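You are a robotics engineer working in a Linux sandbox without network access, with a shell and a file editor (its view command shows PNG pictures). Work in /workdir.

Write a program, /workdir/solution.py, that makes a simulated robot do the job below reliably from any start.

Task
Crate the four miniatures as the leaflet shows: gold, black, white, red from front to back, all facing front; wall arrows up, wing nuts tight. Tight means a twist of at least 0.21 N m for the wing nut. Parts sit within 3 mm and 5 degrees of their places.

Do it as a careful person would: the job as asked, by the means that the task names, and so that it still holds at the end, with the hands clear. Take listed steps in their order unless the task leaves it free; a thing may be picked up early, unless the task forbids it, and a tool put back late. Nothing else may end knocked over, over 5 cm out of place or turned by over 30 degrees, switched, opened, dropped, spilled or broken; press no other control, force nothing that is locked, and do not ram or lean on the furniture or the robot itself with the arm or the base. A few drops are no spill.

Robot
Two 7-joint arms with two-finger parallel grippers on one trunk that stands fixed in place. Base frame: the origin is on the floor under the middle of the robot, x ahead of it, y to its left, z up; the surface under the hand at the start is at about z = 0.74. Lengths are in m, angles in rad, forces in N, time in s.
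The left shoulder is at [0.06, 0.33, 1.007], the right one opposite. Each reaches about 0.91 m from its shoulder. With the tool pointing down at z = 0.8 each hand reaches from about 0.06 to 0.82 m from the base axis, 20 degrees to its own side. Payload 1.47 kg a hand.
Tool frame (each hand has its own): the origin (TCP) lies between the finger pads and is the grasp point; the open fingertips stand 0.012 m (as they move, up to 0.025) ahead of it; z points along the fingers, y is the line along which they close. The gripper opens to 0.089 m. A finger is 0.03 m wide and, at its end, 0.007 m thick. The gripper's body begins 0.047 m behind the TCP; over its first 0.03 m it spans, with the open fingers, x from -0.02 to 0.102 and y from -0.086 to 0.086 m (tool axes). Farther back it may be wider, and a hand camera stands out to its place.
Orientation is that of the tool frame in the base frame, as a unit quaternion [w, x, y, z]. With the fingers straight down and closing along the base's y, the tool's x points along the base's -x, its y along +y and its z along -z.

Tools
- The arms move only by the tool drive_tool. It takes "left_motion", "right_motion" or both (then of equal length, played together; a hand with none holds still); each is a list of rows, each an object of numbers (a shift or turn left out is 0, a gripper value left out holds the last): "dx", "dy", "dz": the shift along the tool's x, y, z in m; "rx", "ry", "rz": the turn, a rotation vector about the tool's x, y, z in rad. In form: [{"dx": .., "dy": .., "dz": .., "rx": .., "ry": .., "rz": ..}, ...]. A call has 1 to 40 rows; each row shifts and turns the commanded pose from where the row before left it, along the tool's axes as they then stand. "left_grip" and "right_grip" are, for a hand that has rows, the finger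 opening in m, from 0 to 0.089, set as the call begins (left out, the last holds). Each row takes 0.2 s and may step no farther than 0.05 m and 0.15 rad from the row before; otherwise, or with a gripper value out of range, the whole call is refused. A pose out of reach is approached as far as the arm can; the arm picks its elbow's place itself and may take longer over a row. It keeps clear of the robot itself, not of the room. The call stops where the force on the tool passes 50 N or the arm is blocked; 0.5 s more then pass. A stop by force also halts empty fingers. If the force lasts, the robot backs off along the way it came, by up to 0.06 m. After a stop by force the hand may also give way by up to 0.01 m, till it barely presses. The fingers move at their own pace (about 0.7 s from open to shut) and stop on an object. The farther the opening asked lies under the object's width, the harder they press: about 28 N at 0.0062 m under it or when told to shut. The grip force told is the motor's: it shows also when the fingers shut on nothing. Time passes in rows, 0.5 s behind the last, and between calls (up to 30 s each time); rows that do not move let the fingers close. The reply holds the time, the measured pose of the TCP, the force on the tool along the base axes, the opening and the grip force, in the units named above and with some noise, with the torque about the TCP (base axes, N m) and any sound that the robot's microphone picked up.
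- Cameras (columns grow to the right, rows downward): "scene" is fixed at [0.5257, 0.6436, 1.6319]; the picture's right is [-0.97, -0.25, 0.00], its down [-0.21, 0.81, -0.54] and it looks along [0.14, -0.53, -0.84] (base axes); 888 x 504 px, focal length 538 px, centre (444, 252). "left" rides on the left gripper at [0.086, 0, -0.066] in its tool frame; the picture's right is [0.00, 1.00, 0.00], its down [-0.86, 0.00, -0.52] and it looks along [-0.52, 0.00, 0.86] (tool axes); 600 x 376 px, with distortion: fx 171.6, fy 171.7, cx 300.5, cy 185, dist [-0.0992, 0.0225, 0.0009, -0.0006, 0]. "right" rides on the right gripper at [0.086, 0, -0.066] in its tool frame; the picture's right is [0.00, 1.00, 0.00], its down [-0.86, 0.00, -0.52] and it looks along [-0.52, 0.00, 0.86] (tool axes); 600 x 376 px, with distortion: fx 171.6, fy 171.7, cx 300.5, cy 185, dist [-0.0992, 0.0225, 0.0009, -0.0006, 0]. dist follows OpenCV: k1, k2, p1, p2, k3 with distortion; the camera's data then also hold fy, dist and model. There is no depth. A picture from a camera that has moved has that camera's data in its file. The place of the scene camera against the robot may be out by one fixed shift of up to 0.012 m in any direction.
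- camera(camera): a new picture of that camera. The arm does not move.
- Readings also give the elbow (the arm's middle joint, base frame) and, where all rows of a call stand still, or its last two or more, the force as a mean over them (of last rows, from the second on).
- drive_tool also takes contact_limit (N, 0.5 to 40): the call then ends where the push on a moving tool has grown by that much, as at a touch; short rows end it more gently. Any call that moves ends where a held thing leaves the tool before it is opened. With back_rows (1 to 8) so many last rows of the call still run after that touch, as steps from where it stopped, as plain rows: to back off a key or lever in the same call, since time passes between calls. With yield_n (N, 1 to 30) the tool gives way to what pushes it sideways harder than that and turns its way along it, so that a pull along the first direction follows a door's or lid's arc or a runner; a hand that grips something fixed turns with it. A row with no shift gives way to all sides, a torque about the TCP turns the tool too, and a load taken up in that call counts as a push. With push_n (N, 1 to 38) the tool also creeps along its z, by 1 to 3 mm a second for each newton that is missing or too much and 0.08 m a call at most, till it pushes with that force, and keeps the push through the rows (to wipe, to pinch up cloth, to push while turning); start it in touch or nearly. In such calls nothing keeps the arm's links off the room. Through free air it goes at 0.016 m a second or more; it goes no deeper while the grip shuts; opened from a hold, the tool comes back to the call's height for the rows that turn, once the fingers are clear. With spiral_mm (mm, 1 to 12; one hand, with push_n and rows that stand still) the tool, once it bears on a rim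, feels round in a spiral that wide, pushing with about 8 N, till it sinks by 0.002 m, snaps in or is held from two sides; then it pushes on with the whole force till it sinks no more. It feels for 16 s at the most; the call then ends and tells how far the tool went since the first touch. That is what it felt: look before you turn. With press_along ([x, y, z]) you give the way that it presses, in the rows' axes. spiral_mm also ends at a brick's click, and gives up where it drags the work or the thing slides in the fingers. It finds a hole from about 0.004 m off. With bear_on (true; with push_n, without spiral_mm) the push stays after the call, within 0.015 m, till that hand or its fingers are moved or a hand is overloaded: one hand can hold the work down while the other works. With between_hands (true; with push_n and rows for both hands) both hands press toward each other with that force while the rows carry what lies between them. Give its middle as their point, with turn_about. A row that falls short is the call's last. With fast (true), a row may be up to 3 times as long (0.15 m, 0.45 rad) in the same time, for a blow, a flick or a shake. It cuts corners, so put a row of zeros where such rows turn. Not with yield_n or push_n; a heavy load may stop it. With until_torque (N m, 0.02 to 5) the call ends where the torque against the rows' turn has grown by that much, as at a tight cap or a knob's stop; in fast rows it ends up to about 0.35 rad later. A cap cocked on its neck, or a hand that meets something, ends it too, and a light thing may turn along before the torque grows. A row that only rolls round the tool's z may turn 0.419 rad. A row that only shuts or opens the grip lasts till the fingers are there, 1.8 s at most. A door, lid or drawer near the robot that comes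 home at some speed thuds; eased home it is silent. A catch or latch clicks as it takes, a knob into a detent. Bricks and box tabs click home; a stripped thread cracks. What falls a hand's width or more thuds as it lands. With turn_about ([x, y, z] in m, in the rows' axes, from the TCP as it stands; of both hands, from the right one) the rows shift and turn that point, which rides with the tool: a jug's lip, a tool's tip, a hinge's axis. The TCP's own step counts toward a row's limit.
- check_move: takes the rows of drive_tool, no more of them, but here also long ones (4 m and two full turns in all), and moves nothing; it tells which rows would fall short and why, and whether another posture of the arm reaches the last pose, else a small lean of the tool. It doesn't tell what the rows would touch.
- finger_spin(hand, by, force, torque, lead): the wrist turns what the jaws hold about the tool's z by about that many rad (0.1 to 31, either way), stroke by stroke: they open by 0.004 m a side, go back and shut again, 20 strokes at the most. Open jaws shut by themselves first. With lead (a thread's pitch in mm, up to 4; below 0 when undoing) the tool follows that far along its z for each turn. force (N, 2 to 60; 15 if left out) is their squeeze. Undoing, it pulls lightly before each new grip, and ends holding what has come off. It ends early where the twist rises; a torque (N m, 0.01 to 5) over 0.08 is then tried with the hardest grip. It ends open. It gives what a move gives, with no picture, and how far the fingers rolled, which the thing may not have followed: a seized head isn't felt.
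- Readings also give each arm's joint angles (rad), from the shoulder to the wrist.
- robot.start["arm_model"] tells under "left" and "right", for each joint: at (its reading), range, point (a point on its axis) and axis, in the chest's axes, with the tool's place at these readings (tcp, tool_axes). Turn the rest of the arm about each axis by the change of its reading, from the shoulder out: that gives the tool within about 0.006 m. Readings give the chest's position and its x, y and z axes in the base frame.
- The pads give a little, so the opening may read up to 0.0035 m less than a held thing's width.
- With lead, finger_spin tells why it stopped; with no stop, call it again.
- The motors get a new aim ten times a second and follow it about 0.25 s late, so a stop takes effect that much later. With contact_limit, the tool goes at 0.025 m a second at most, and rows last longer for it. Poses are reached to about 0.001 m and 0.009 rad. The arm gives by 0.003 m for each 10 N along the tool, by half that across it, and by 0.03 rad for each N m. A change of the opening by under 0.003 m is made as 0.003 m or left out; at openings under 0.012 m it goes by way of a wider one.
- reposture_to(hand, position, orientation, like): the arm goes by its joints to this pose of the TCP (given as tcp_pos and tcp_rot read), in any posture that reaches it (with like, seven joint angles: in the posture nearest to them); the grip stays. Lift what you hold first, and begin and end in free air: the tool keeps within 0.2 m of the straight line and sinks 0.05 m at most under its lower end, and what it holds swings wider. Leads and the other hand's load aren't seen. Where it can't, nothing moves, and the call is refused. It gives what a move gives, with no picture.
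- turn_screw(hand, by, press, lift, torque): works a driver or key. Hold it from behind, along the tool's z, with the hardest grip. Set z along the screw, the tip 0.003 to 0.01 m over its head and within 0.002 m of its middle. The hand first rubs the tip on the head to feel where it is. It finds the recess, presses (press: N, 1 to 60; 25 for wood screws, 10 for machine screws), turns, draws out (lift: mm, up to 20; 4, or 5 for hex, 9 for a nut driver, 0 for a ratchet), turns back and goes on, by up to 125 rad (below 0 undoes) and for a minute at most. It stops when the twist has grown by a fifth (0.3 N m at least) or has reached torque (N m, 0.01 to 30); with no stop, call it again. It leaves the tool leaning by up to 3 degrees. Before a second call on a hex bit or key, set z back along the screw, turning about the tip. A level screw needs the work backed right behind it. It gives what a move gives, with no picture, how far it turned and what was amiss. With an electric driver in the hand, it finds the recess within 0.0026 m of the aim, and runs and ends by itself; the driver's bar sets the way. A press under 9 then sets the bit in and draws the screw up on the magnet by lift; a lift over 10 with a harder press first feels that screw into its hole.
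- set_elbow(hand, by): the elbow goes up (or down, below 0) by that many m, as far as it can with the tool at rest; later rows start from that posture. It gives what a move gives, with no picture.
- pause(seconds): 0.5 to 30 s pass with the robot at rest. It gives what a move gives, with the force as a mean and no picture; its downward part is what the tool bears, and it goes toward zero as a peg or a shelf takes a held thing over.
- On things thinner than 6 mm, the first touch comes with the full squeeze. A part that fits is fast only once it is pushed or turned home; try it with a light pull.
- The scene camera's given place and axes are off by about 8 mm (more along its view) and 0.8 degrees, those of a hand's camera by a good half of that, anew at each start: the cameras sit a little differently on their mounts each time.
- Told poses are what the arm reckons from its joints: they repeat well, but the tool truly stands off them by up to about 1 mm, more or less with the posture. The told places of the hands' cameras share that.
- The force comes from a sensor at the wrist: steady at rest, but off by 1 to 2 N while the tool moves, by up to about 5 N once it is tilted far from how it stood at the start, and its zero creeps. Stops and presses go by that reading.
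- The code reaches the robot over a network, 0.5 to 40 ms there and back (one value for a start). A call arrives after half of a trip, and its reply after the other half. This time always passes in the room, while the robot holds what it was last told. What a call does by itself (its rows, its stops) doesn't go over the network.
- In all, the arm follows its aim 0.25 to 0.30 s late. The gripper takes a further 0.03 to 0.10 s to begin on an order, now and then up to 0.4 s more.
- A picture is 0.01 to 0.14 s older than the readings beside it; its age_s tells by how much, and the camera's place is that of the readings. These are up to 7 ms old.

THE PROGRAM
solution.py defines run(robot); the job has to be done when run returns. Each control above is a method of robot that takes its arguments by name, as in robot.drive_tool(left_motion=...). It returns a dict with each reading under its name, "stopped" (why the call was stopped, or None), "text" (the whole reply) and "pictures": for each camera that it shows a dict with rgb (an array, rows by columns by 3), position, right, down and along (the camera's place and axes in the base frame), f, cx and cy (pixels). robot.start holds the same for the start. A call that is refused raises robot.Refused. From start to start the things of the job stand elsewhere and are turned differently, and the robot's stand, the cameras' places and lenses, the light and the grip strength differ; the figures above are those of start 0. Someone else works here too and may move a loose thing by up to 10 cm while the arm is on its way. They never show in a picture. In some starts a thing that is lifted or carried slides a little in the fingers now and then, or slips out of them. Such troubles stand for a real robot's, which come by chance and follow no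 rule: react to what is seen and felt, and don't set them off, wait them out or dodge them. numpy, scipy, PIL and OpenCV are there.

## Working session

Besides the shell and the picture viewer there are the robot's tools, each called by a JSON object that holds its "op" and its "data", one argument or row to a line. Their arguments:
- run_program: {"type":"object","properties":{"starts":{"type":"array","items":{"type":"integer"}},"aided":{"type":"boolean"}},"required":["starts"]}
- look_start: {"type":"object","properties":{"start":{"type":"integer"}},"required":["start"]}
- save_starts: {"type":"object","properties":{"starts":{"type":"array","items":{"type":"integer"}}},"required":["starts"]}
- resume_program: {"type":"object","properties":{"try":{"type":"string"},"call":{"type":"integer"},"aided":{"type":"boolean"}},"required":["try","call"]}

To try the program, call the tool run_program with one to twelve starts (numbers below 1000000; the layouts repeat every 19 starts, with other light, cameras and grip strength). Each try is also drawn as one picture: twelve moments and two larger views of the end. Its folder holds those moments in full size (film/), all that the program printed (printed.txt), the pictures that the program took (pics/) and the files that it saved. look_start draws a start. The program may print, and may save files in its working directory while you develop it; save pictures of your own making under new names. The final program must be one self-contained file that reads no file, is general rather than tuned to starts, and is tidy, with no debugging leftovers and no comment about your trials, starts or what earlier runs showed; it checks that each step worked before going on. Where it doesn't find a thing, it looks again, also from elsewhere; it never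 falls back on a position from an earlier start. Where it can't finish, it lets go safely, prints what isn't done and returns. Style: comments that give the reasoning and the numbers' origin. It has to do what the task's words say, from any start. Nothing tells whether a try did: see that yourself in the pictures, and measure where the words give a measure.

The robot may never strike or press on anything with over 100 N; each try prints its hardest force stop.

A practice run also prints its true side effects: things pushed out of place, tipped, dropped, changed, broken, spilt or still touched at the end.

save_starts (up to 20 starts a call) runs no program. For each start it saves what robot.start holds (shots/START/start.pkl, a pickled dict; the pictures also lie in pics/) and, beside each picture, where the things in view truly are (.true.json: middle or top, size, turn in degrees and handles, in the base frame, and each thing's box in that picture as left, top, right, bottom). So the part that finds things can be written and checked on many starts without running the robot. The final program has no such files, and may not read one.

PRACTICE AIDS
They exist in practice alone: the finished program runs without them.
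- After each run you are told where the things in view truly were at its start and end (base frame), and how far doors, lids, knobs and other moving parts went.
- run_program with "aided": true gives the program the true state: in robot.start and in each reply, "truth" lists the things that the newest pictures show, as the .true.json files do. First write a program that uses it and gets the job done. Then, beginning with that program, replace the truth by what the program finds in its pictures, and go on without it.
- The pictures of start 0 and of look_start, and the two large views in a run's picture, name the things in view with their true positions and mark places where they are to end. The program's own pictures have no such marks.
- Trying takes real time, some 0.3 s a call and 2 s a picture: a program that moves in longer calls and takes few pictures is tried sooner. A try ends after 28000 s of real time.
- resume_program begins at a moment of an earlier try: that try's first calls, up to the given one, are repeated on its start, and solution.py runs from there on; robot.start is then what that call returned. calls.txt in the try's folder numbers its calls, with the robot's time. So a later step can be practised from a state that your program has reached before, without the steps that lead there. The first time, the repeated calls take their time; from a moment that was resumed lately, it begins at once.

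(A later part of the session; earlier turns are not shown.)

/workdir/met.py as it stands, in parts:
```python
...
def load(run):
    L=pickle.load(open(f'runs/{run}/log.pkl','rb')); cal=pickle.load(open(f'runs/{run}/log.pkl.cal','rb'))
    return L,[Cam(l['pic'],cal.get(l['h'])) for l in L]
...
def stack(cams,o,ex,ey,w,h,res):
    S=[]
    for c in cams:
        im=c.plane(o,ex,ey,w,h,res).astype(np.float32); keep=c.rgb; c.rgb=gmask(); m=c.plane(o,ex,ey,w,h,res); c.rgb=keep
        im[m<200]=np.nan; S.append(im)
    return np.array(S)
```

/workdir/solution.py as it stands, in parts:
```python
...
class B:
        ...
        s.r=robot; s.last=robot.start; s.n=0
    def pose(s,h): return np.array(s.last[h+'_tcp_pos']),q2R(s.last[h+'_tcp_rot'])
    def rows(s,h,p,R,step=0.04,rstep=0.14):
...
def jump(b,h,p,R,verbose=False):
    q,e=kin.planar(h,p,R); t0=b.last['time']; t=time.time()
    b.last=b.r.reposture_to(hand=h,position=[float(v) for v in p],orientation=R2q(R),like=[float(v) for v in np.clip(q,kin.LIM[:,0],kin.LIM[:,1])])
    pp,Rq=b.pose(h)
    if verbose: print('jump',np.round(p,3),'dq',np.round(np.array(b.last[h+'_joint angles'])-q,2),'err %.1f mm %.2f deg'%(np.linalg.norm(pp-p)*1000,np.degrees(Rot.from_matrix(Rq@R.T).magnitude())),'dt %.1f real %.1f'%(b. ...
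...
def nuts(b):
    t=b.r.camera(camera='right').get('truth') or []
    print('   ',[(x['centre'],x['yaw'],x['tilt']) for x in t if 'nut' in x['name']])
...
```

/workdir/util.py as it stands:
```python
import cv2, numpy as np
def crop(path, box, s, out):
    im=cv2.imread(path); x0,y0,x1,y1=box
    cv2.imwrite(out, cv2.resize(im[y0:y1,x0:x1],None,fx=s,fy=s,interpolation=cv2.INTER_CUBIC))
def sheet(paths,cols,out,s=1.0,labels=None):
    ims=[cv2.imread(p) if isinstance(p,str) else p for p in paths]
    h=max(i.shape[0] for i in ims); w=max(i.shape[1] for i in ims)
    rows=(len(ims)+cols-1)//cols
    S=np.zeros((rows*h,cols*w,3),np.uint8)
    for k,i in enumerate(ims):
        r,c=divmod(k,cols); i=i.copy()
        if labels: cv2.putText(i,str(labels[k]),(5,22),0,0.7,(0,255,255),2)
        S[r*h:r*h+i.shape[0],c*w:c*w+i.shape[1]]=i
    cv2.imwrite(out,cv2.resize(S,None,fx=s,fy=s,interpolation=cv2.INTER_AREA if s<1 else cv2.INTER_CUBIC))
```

View /workdir/v/a.png

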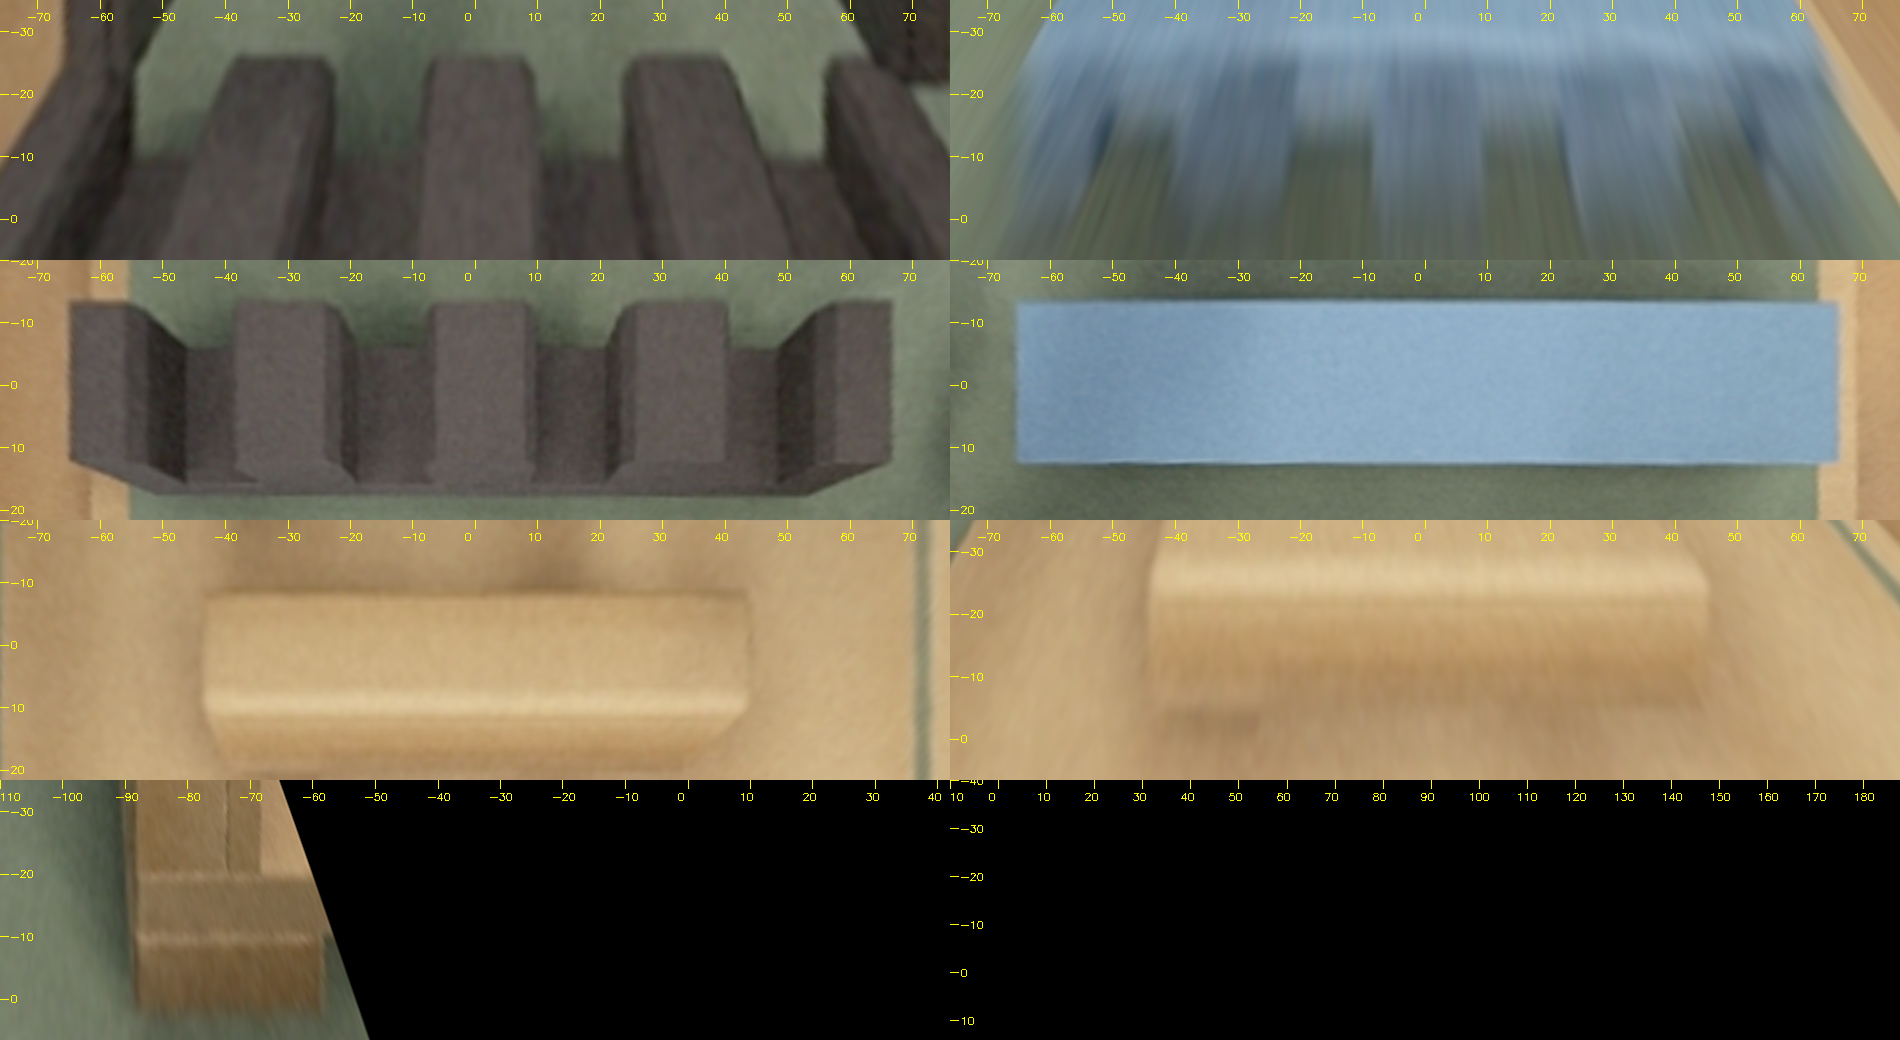

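View /workdir/v/b.png

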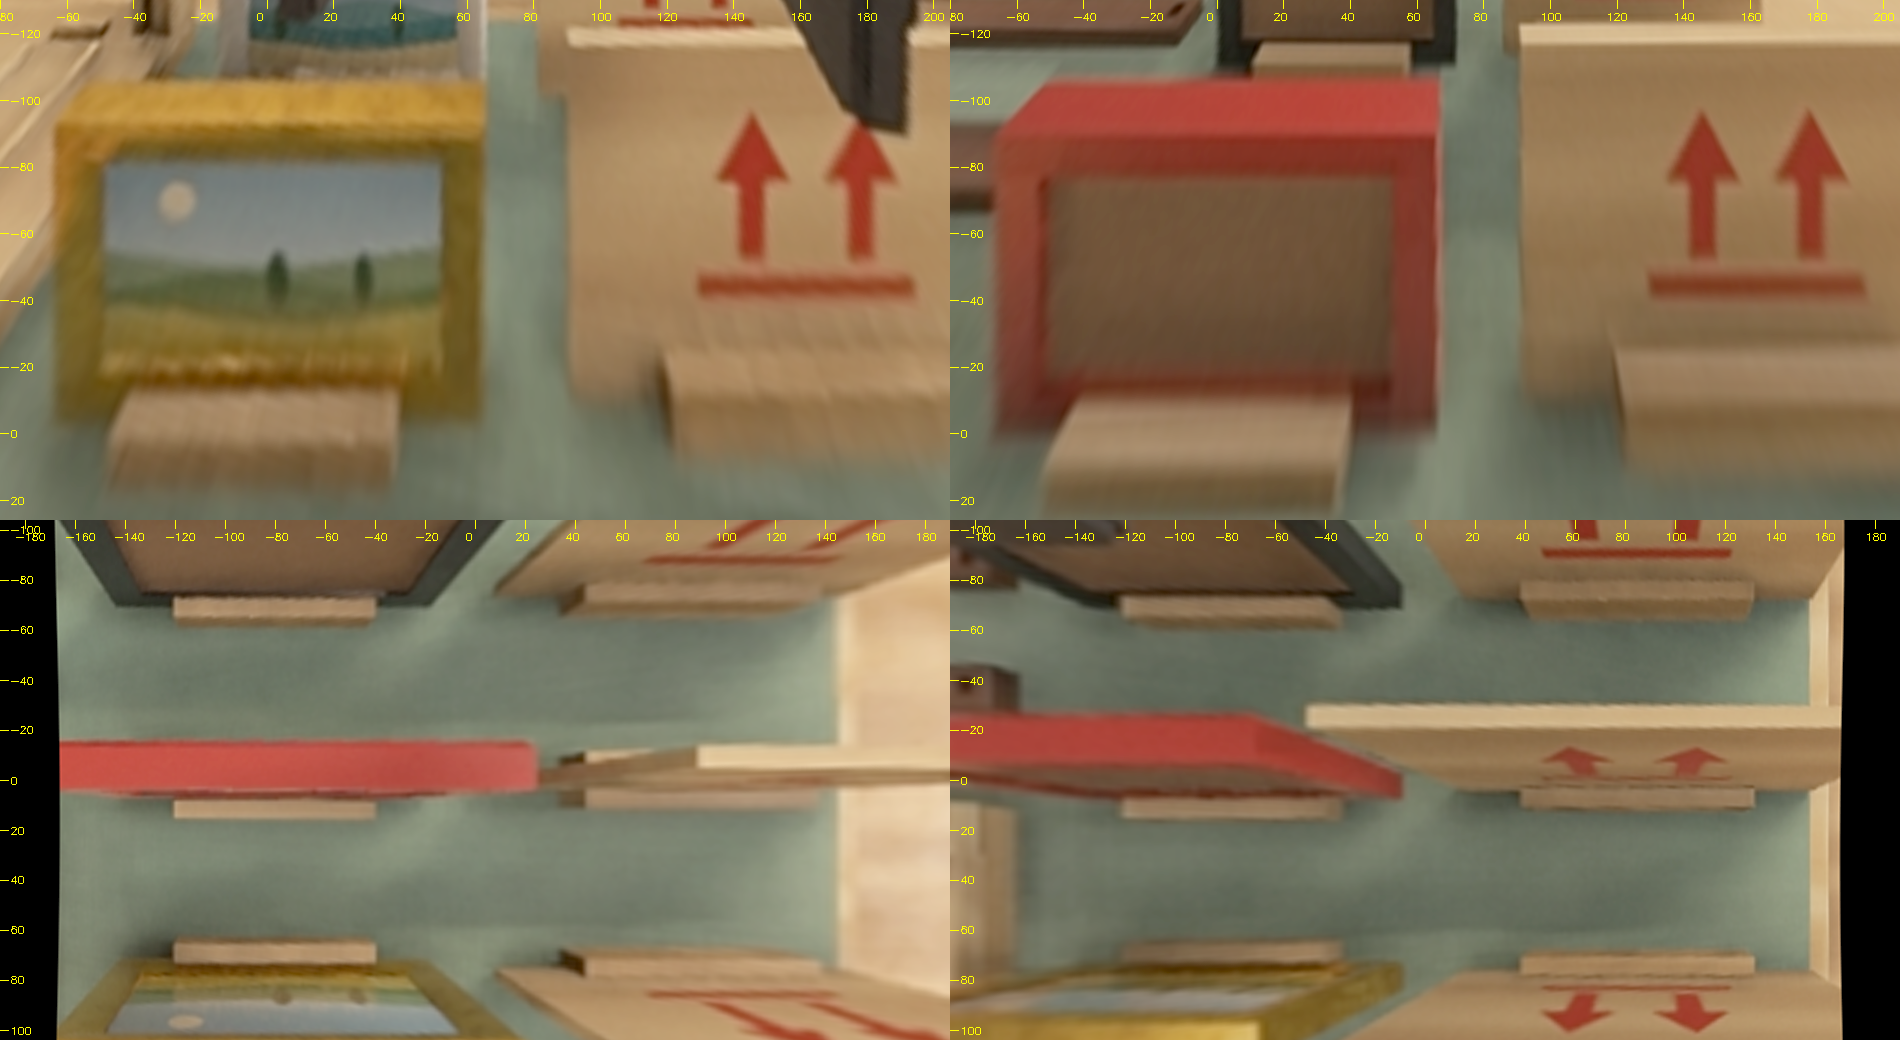

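```bash
cd /workdir
cat > src/10_geometry.py <<'E'
"""Crates four framed miniatures as the leaflet shows.

Leaflet order: black combs, miniatures, blue combs, walls, lid, battens, wing nuts.

Every part has a small solid model.  The hand cameras are calibrated against the
crate and their own fingers, and a part's pose comes from fitting its model's edges
to the pictures: where it lies, how it sits in the fingers, and where it ended up.
The crate stands loose and slides under about 2 N, so it is measured anew before
each placement and parts are lowered by feel.

Lengths are in m; sizes of parts are written in mm and were measured from rectified
close-ups.  A pose is a 4x4 matrix.
"""
import itertools

import cv2
import numpy as np
from scipy.spatial import ConvexHull
from scipy.spatial.transform import Rotation

MM = 0.001
DEG = np.pi / 180


# ------------------------------------------------------------------ poses

def shift(x=0.0, y=0.0, z=0.0):
    pose = np.eye(4)
    pose[:3, 3] = x, y, z
    return pose


def turn(x=0.0, y=0.0, z=0.0):
    """The pose that turns by this rotation vector."""
    pose = np.eye(4)
    pose[:3, :3] = cv2.Rodrigues(np.array([x, y, z], float))[0]
    return pose


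def nudge(six):
    """Three shifts and a rotation vector as a pose."""
    return shift(*six[:3]) @ turn(*six[3:])


def as_six(pose):
    return np.r_[pose[:3, 3], Rotation.from_matrix(pose[:3, :3]).as_rotvec()]


def inverse(pose):
    back = np.eye(4)
    back[:3, :3] = pose[:3, :3].T
    back[:3, 3] = -pose[:3, 3] @ pose[:3, :3]
    return back


def apply(pose, points):
    return np.asarray(points, float) @ pose[:3, :3].T + pose[:3, 3]


def flat(x, y, z, yaw):
    return shift(x, y, z) @ turn(z=yaw)


def yaw_of(pose):
    return np.arctan2(pose[1, 0], pose[0, 0])


def wrap(angle):
    return (angle + np.pi) % (2 * np.pi) - np.pi


def gap(a, b):
    """Distance and angle between two poses."""
    six = as_six(inverse(a) @ b)
    return np.linalg.norm(six[:3]), np.linalg.norm(six[3:])


def unit(vectors):
    return vectors / np.maximum(np.linalg.norm(vectors, axis=-1, keepdims=True), 1e-12)
E
cat > src/20_shapes.py <<'E'


# ------------------------------------------------------------------ solid models

class Solid:
    """A convex body: its face planes and its edges with the two faces that meet there."""

    def __init__(self, corners_mm, smooth=False, drawn=True):
        self.corners = np.array(corners_mm, float) * MM
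        hull = ConvexHull(self.corners)
        self.planes = np.unique(hull.equations.round(7), axis=0)
        self.edges = []
        for face, others in enumerate(hull.neighbors if drawn else []):
            for k, other in enumerate(others):
                n1, n2 = hull.equations[face, :3], hull.equations[other, :3]
                if other > face and n1 @ n2 < 0.999:
                    a, b = self.corners[np.delete(hull.simplices[face], k)]
                    # A facet's edge on a round surface shows only as its outline.
                    self.edges.append((a, b, n1, n2, smooth and n1 @ n2 > 0.8))


def box(xs, ys, zs, **options):
    return Solid(list(itertools.product(xs, ys, zs)), **options)


def slab(outline_xz, ys, **options):
    return Solid([(x, y, z) for x, z in outline_xz for y in ys], **options)


def rod(x, y, radius, zs):
    angles = np.arange(20) * np.pi / 10
    return Solid([(x + radius * np.cos(a), y + radius * np.sin(a), z) for a in angles for z in zs],
                 smooth=True)


def ring(x, y, z, radius, up=1):
    """The rim of a hole in a level face, as edges."""
    rim = [np.array([x + radius * np.cos(a), y + radius * np.sin(a), z]) * MM
           for a in np.arange(13) * np.pi / 6]
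    normal = np.array([0.0, 0.0, up])
    return [(a, b, normal, normal, False) for a, b in zip(rim, rim[1:])]


def line(a, b, normal):
    """A border between two colours on a flat face, as an edge."""
    normal = np.array(normal, float)
    return [(np.array(a) * MM, np.array(b) * MM, normal, normal, False)]


class Shape:
    """Solids and marks, with points sampled along all edges that can show."""

    def __init__(self, solids, marks=(), spacing=3.0):
        self.solids = solids
        most = max(len(s.planes) for s in solids)
        self.planes = np.array([np.pad(s.planes, ((0, most - len(s.planes)), (0, 0)), "edge")
                                for s in solids])
        self.low = np.array([s.corners.min(0) for s in solids])
        self.high = np.array([s.corners.max(0) for s in solids])
        self.corners = np.vstack([s.corners for s in solids])
        rows = []
        for number, (a, b, n1, n2, outline) in enumerate([e for s in solids for e in s.edges] + list(marks)):
            count = int(np.ceil(np.linalg.norm(b - a) / (spacing * MM)))
            rows += [np.r_[a + (b - a) * (i + 0.5) / count, unit(b - a), n1, n2, outline, number]
                     for i in range(count)]
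        rows = np.array(rows).reshape(-1, 14)
        # Where solids join, an edge is left only if they don't continue each other's faces:
        # of the three free quadrants round it, none or two are filled.
        points, n1, n2 = rows[:, :3], rows[:, 6:9], rows[:, 9:12]
        out, side = unit(n1 + n2) * 0.2 * MM, unit(n1 - n2) * 0.2 * MM
        filled = [self.depth(points + d) > 0 for d in (side - 0.3 * out, -side - 0.3 * out, out)]
        rows = rows[(np.sum(filled, axis=0) % 2 == 0) | (np.abs(n1 - n2).sum(1) == 0)]
        self.points, self.along, self.n1, self.n2 = (rows[:, k:k + 3] for k in (0, 3, 6, 9))
        self.outline_only, self.edge = rows[:, 12] > 0, rows[:, 13].astype(int)

    def depth(self, points):
        """How deep the points lie inside (below 0: at least that far outside)."""
        height = np.einsum("spk,nk->nsp", self.planes[..., :3], points) + self.planes[..., 3]
        return -height.max(2).min(1)

    def hides(self, eye, points, margin=-0.1 * MM):
        """Which of the points are hidden from the eye (both in the shape's own frame)."""
        rays = points - eye
        rays[np.abs(rays) < 1e-9] = 1e-9
        near = (self.low - abs(margin) - eye)[None] / rays[:, None]
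        far = (self.high + abs(margin) - eye)[None] / rays[:, None]
        point, solid = np.nonzero(np.minimum(near, far).max(2).clip(0) < np.maximum(near, far).min(2).clip(None, 1))
        planes = self.planes[solid]
        start = planes[..., :3] @ eye + planes[..., 3] - margin
        slope = np.einsum("npk,nk->np", planes[..., :3], rays[point])
        cross = -start / np.where(np.abs(slope) < 1e-12, 1e-12, slope)
        enter = np.where(slope <= -1e-12, cross, 0).max(1, initial=0)
        leave = np.where(slope > -1e-12, cross, 1).min(1, initial=1)
        hidden = np.zeros(len(points), bool)
        hidden[point[enter < leave]] = True
        return hidden


SIDES = (-1, 1)
CORNERS = list(itertools.product(SIDES, SIDES))

# Heights over the crate's feet, and places from its middle (mm); x runs front to back.
FLOOR, POST_TOP, STUD_TOP = 22.0, 134.0, 163.5
CHANNEL, GROOVE, STUD = 40.0, 76.5, 80.5
SLOTS = (-48.0, -16.0, 16.0, 48.0)
COMB_BACK, FRAME_HEIGHT, LID_THICK, BATTEN_THICK = 10.0, 90.0, 5.0, 12.0
NUT_BODY = 8.0


def crate_shape():
    solids = [box((-88, 88), (-88, 88), (12, FLOOR))]
    posts = (FLOOR, POST_TOP)
    for sx, sy in CORNERS:
        solids += [box((58 * sx, 88 * sx), (58 * sy, 88 * sy), (0, 12)),
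                   box((73.6 * sx, 88 * sx), (73.6 * sy, 88 * sy), posts),
                   box((68 * sx, 73.6 * sx), (79.6 * sy, 88 * sy), posts),
                   box((79.6 * sx, 88 * sx), (68 * sy, 73.6 * sy), posts),
                   box((68 * sx, 73.4 * sx), (68 * sy, 73.4 * sy), posts),
                   rod(STUD * sx, STUD * sy, 3, (POST_TOP, STUD_TOP - 0.5)),
                   box((-60, 60), (CHANNEL * sy + 14 * sx, CHANNEL * sy + 18.5 * sx), (FLOOR, FLOOR + 5)),
                   box((67.5 * sx, 72.5 * sx), (CHANNEL * sy - 13, CHANNEL * sy + 13), (FLOOR, FLOOR + 5))]
    return Shape(solids)


def comb_shape(height, teeth_up):
    """A back with five teeth whose tips are chamfered by 2 mm toward the slots."""
    def level(z):
        return z if teeth_up else height - z

    solids = [box((-66, 66), (-13, 13), (level(0), level(COMB_BACK)))]
    for middle in (-64, -32, 0, 32, 64):
        outline = [(np.clip(middle + side * half, -66, 66), level(z)) for side in SIDES
                   for half, z in ((9, COMB_BACK), (9, height - 3), (7, height))]
        solids.append(slab(outline, (-13, 13)))
    return Shape(solids)


def frame_shape():
    bars = [box((-66, 66), (-6.5, 6.5), zs) for zs in ((0, 14), (76, FRAME_HEIGHT))]
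    bars += [box((52 * side, 66 * side), (-6.5, 6.5), (14, 76)) for side in SIDES]
    return Shape(bars + [box((-52, 52), (-2, 2), (14, 76), drawn=False)])


def lid_shape():
    holes = [e for sx, sy in CORNERS for e in ring(STUD * sx, STUD * sy, LID_THICK, 4)]
    return Shape([box((-89, 89), (-89, 89), (0, LID_THICK)), box((-44, 44), (-9, 9), (LID_THICK, 28))], holes)


def batten_shape():
    holes = [e for side in SIDES for e in ring(STUD * side, 0, BATTEN_THICK, 3.8)]
    return Shape([box((-90, 90), (-9, 9), (0, BATTEN_THICK))], holes)


def nut_shape():
    wing = [(5.5, 1), (14.5, 7), (16, 16), (14.5, 18), (10, 18), (5, 8)]
    wings = [slab([(x * side, z) for x, z in wing], (-1.25, 1.25)) for side in SIDES]
    return Shape([rod(0, 0, 6.5, (0, NUT_BODY))] + wings, ring(0, 0, NUT_BODY, 3.2) + ring(0, 0, 0, 3.2, -1),
                 spacing=1.5)


# The board's frame lies on its mat, under the crate's middle as that is laid out.
BOARD_X, BOARD_Y, BOARD_THICK, BOARD_RIM = (-212.0, 108.0), (-430.0, 430.0), 9.0, 6.0
RACK_X, FRAME_RACK_Y, WALL_RACK_Y = (-180.0, -100.0, -20.0, 60.0), 185.0, 350.0


def board_shape():
    solids = [box(BOARD_X, BOARD_Y, (-BOARD_THICK, 0), drawn=False)]
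    for x, side in itertools.product(RACK_X, SIDES):
        solids += [box((x + 7 * side, x + 15 * side), (FRAME_RACK_Y - 40, FRAME_RACK_Y + 40), (0, 12)),
                   box((x + 3 * side, x + 11 * side), (WALL_RACK_Y - 45, WALL_RACK_Y + 45), (0, 16))]
    (x0, x1), (y0, y1) = (np.add(span, (BOARD_RIM, -BOARD_RIM)) for span in (BOARD_X, BOARD_Y))
    mat = [(x0, y0, 0), (x1, y0, 0), (x1, y1, 0), (x0, y1, 0)]
    return Shape(solids, [e for k in range(4) for e in line(mat[k - 1], mat[k], (0, 0, 1))], spacing=5.0)


# Each part's frame: origin under its middle, x along its length, y across the grip, z up.
SHAPES = {
    "board": board_shape(),
    "crate": crate_shape(),
    "black comb": comb_shape(26, True),
    "blue comb": comb_shape(24, False),
    "miniature": frame_shape(),
    "wall": Shape([box((-73, 73), (-2.5, 2.5), (0, 112))]),
    "lid": lid_shape(),
    "batten": batten_shape(),
    "nut": nut_shape(),
}


def tip_reach(opening):
    """How far the fingertips stand ahead of the TCP: they swing on 55 mm links,
    which gives the stated 12 mm when open and 25 mm when nearly shut."""
    return np.sqrt(0.055 ** 2 - (opening / 2 - 0.009) ** 2) - 0.030


def gripper_shape(opening):
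    """The gripper in the tool's frame; only the pads' edges are sharp enough to fit."""
    half, tip = opening / 2 / MM, tip_reach(opening) / MM
    solids = [Solid([(x * sx, y * sy, z) for sx, sy in CORNERS
                     for x, y, z in ((24, 52, -45), (40, 52, -160))], drawn=False)]
    for side in SIDES:
        def out(*ys):
            return [side * (half + y) for y in ys]

        knuckle = list(itertools.product((-16, 16), out(1, 16), (tip - 38, tip - 58)))
        solids += [box((-15, 15), out(0, 7), (tip - 38, tip)),
                   box((-12, 12), out(7, 13), (tip - 38, tip - 12), drawn=False),
                   Solid(knuckle + list(itertools.product((-9, 9), out(42), (tip - 64, tip - 84)))
                         + list(itertools.product((-16, 16), (side * 15, side * 35), (-50,))), drawn=False)]
    return Shape(solids, spacing=2.0)
E
cat > src/30_fit.py <<'E'


# ------------------------------------------------------------------ fitting models to pictures

class Thing:
    """Something with a pose: a part in the base frame, or fixed to the tool of the hand
    that holds it.  A camera's mount is a thing without a shape."""

    def __init__(self, kind, pose, shape=None):
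        self.kind, self.pose, self.hand = kind, pose, None
        self.shape = shape or SHAPES.get(kind)
        self.colour = None
        self.placed = False

    @property
    def middle(self):
        return apply(self.pose, (self.shape.corners.min(0) + self.shape.corners.max(0)) / 2)


class View:
    """A hand camera's picture, with the tool's pose and the gripper as it then stood."""

    def __init__(self, picture, hand, mount, tool, opening):
        self.rgb = picture["rgb"].astype(np.float32)
        self.hand, self.mount, self.tool = hand, mount, tool
        self.focal = np.array([picture["f"], picture.get("fy", picture["f"])])
        # The told centre counts from the picture's corner, array indices from a pixel's middle.
        self.centre = np.array([picture["cx"], picture["cy"]]) - 0.5
        self.lens = np.array(picture.get("dist", np.zeros(5)), float)
        self.gripper = Thing("gripper", np.eye(4), gripper_shape(opening))
        self.gripper.hand = hand

    @property
    def camera(self):
        return self.tool @ self.mount.pose

    def to_camera(self, thing, pose=None):
        pose = thing.pose if pose is None else pose
        return inverse(self.mount.pose if thing.hand == self.hand else self.camera) @ pose

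    def project(self, points):
        """Pixels of points in the camera's frame; those beside or behind it fall far outside."""
        depth = np.maximum(points[..., 2], 1e-4)
        x, y = (np.clip(points[..., k] / depth, -5, 5) for k in (0, 1))
        k1, k2, p1, p2, k3 = self.lens
        r2 = x * x + y * y
        radial = 1 + r2 * (k1 + r2 * (k2 + r2 * k3))
        bent = np.stack([x * radial + 2 * p1 * x * y + p2 * (r2 + 2 * x * x),
                         y * radial + p1 * (r2 + 2 * y * y) + 2 * p2 * x * y], -1)
        return bent * self.focal + self.centre

    def pixels(self, points):
        """Pixels of points in the base frame."""
        return self.project(apply(inverse(self.camera), points))

    def inside(self, pixels, border=4):
        return ((pixels >= border) & (pixels < np.array(self.rgb.shape[1::-1]) - border)).all(-1)

    def colours(self, pixels, image=None):
        image = self.rgb if image is None else image
        grid = pixels.astype(np.float32).reshape(len(pixels), -1, 2)
        found = cv2.remap(image, grid, None, cv2.INTER_LINEAR, borderMode=cv2.BORDER_REPLICATE)
        return found.reshape(pixels.shape[:-1] + image.shape[2:])

    def hidden(self, points, things, but=None):
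        """Which points (camera frame) lie behind the gripper or one of the things."""
        hidden = np.zeros(len(points), bool)
        for thing in [self.gripper] + [t for t in things if t.hand in (None, self.hand)]:
            back = inverse(self.to_camera(thing))
            # The gripper's model is rough, so it hides a little more than its size.
            margin = 1.5 * MM if thing is self.gripper and thing is not but else -0.1 * MM
            hidden |= thing.shape.hides(back[:3, 3], apply(back, points), margin)
        return hidden

    def edge_points(self, thing, things):
        """The numbers of the thing's edge points that this picture shows."""
        shape, seen = thing.shape, self.to_camera(thing)
        sight = unit(inverse(seen)[:3, 3] - shape.points)
        f1, f2 = (sight * shape.n1).sum(1), (sight * shape.n2).sum(1)
        points = apply(seen, shape.points)
        shown = np.where(shape.outline_only, f1 * f2 < 0, np.maximum(f1, f2) > 0.05)
        shown &= self.inside(self.project(points)) & (np.abs((sight * shape.along).sum(1)) < 0.995)
        chosen = np.nonzero(shown)[0]
        others = [t for t in things if t is not thing] + [thing] * (thing is not self.gripper)
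        return chosen[~self.hidden(points[chosen], others, but=thing)]


class Edges:
    """One thing's edge points in one picture, each with the colour steps found across it."""

    STEP = 0.5      # px between the samples of a profile
    CHOICES = 4     # steps kept for each point

    def __init__(self, view, thing, things, reach):
        self.view, self.thing = view, thing
        shape, seen = thing.shape, view.to_camera(thing)
        chosen = view.edge_points(thing, things)
        here = view.project(apply(seen, shape.points[chosen]))
        ahead = view.project(apply(seen, shape.points[chosen] + 0.1 * MM * shape.along[chosen]))
        self.chosen, self.points, self.start = chosen, shape.points[chosen], here
        tangent = unit(ahead - here)
        self.normal = tangent[:, ::-1] * (1, -1)
        self.offsets = self.strength = np.zeros((0, self.CHOICES))
        if len(chosen):
            self.search(tangent, reach)

    def search(self, tangent, reach):
        across = np.arange(-reach - 1.5, reach + 1.6, self.STEP)
        grid = (self.start[:, None, None] + across[None, :, None, None] * self.normal[:, None, None]
                + np.array([-1.2, 0, 1.2])[None, None, :, None] * tangent[:, None, None])
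        profile = self.view.colours(grid).mean(2)
        # The step over 2 px, as a share of the brightness there: shade then counts like light.
        rise = np.linalg.norm(profile[:, 4:] - profile[:, :-4], axis=2)
        rise += np.linalg.norm(profile[:, 3:-1] - profile[:, 1:-3], axis=2)
        left, mid, right = rise[:, :-2], rise[:, 1:-1], rise[:, 2:]
        share = np.where((mid > left) & (mid >= right), mid, 0) / (profile[:, 3:-3].sum(2) + 90)
        best = np.argsort(-share, axis=1)[:, :self.CHOICES]
        left, mid, right, share = (np.take_along_axis(a, best, 1) for a in (left, mid, right, share))
        peak = 0.5 * (left - right) / np.minimum(left - 2 * mid + right, -1e-6)
        self.offsets = across[3:-3][best] + self.STEP * peak.clip(-0.5, 0.5)
        # Grain and wood figure give shares of about 0.02, true edges 0.05 to 0.5.
        self.strength = share ** 2 / (share ** 2 + 0.05 ** 2)

    def misfit(self, width):
        """Each point's distance (px) from its likeliest step, that step's weight, and
        how the distance changes as the point moves in the camera's frame."""
        points = apply(self.view.to_camera(self.thing), self.points)
        moved = self.view.project(points[:, None] + np.r_[np.zeros((1, 3)), 1e-5 * np.eye(3)])
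        across = ((moved - self.start[:, None]) * self.normal[:, None]).sum(2)
        errors = across[:, :1] - self.offsets
        weights = self.strength / (1 + (errors / width) ** 2) ** 2
        best = weights.argmax(1)[:, None]
        return (np.take_along_axis(errors, best, 1)[:, 0], np.take_along_axis(weights, best, 1)[:, 0],
                (across[:, 1:] - across[:, :1]) / 1e-5, points)


def fit(views, targets, free, things, reaches=(6, 3, 2)):
    """Moves the free things until the targets' edges lie on the pictures' colour steps.

    free maps each thing that may move to how far it is expected to (three shifts and three
    turns in its own frame; 0 holds one still).  things may hide edges.  reaches are the
    search widths (px) of the rounds.  Returns for each target the share of its shown edge
    points that found a step, and their number."""
    order = list(free)
    slack = np.concatenate([np.array(free[t], float) for t in order]) if order else np.zeros(0)
    loose = slack > 0
    first = [t.pose for t in order]
    for reach in reaches:
        groups = [Edges(view, target, things, reach) for view in views for target in targets
                  if target.kind != "gripper" or target is view.gripper]
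        groups = [g for g in groups if len(g.points)]
        for width in np.geomspace(reach, max(reach / 3, 0.8), 5 if order else 0):
            normal = np.diag(1 / slack[loose] ** 2)
            drift = np.concatenate([as_six(inverse(a) @ t.pose) for a, t in zip(first, order)])
            pull = drift[loose] / slack[loose] ** 2
            for group in groups:
                errors, weights, slope, points = group.misfit(width)
                rates = np.zeros((len(errors), len(slack)))
                for k, thing in enumerate(order):
                    if thing is group.thing:
                        own = slope @ group.view.to_camera(thing)[:3, :3]
                        rates[:, 6 * k:6 * k + 6] = np.c_[own, np.cross(group.points, own)]
                    elif thing is group.view.mount:
                        rates[:, 6 * k:6 * k + 6] = -np.c_[slope, np.cross(points, slope)]
                rates = rates[:, loose]
                normal += rates.T @ (rates * weights[:, None]) / width ** 2
                pull += rates.T @ (errors * weights) / width ** 2
            step = np.zeros(len(slack))
            step[loose] = -np.linalg.solve(normal, pull)
            for k, thing in enumerate(order):
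                thing.pose = thing.pose @ nudge(step[6 * k:6 * k + 6])
    support = []
    for target in targets:
        weights = np.concatenate([g.misfit(1.5)[1] for g in groups if g.thing is target] + [[]])
        support.append((weights.sum() / max(len(weights), 1), len(weights)))
    return support
E
cat > dev.py <<'E'
import pickle,glob,os,sys,time,json
src=''.join(open(f).read() for f in sorted(glob.glob('/workdir/src/[1-9]*_*.py')))
exec(compile(src,'solution','exec'))
from util import sheet
np.set_printoptions(precision=2,suppress=True,linewidth=170)
def cam_pose(p):
    R=np.array([p['right'],p['down'],p['along']],float).T; u,_,vt=np.linalg.svd(R)
    T=np.eye(4); T[:3,:3]=u@vt; T[:3,3]=p['position']; return T
def tcp_pose(l,h):
    q=l[h+'_tcp_rot']; T=np.eye(4); T[:3,:3]=Rotation.from_quat([*q[1:],q[0]]).as_matrix(); T[:3,3]=l[h+'_tcp_pos']; return T
def bgr(a): return cv2.cvtColor(np.clip(a,0,255).astype(np.uint8),cv2.COLOR_RGB2BGR)
def draw(view,targets,things,s=3,box=None,col=(0,255,255)):
    im=cv2.resize(bgr(view.rgb),None,fx=s,fy=s,interpolation=cv2.INTER_CUBIC)
    for t in targets:
        ch=view.edge_points(t,things); uv=(view.project(apply(view.to_camera(t),t.shape.points[ch]))+.5)*s-.5
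        for u in uv: cv2.circle(im,(int(u[0]*16),int(u[1]*16)),int(9*max(1,s/3)),col,-1,cv2.LINE_AA,4)
    if box: im=im[int(box[1]*s):int(box[3]*s),int(box[0]*s):int(box[2]*s)]
    return im
def edge_report(views,thing,things,minn=25,reach=2):
    """per edge: 3D offset (mm) that best explains the residuals"""
    acc={}
    for v in views:
        t=v.gripper if thing is None else thing
        g=Edges(v,t,things,reach)
        if not len(g.points): continue
        e,w,sl,_=g.misfit(1.2); own=sl@v.to_camera(t)[:3,:3]
        for k in np.unique(t.shape.edge[g.chosen]):
            m=t.shape.edge[g.chosen]==k; a=acc.setdefault(k,[np.zeros((3,3)),np.zeros(3),0,0])
            a[0]+=own[m].T@(own[m]*w[m,None]); a[1]+=own[m].T@(e[m]*w[m]); a[2]+=m.sum(); a[3]+=w[m].sum()
    out=[]
    for k,(H,b,n,w) in sorted(acc.items()):
        if n<minn: continue
        H=H+np.eye(3)*1e6; d=-np.linalg.solve(H,b); P=t.shape.points[t.shape.edge==k]
        out.append((P.mean(0)*1e3,t.shape.along[t.shape.edge==k][0],d*1e3,np.sqrt(np.diag(np.linalg.inv(H)))*1e3,n,w/n))
    return out
E
python3 -c "
from dev import *
for r in ('004_start3','002_start0'):
  pass
for s in (0,3,7):
  d=pickle.load(open(f'shots/{s}/start.pkl','rb'))
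  for h in ('left','right'):
    print(as_six(inverse(tcp_pose(d,h))@cam_pose(d['pictures'][h]))*1000)
L=pickle.load(open('runs/004_start3/log.pkl','rb'))
M=np.array([as_six(inverse(tcp_pose(l['last'],l['h']))@cam_pose(l['pic'])) for l in L if l['h']!='scene'])*1000
print(M.mean(0),M.std(0)); print({k:len(s.points) for k,s in SHAPES.items()})
"
```

```text
[  86.     -0.7   -66.1  -425.38 -425.1  1527.18]
[  86.1    -0.03  -65.9  -425.77 -425.62 1528.93]
[  86.6    -0.5   -66.4  -428.1  -426.14 1527.85]
[  86.3    -0.59  -65.4  -428.03 -426.16 1528.48]
[  86.4     0.7   -66.1  -428.15 -424.69 1527.44]
[  86.63    0.13  -65.33 -428.46 -425.32 1526.59]
[  86.43    0.02  -65.96 -426.07 -425.57 1528.02] [0.29 0.34 0.29 1.25 1.   0.8 ]
{'board': 1968, 'crate': 4584, 'black comb': 574, 'blue comb': 554, 'miniature': 556, 'wall': 356, 'lid': 716, 'batten': 308, 'nut': 366}
```

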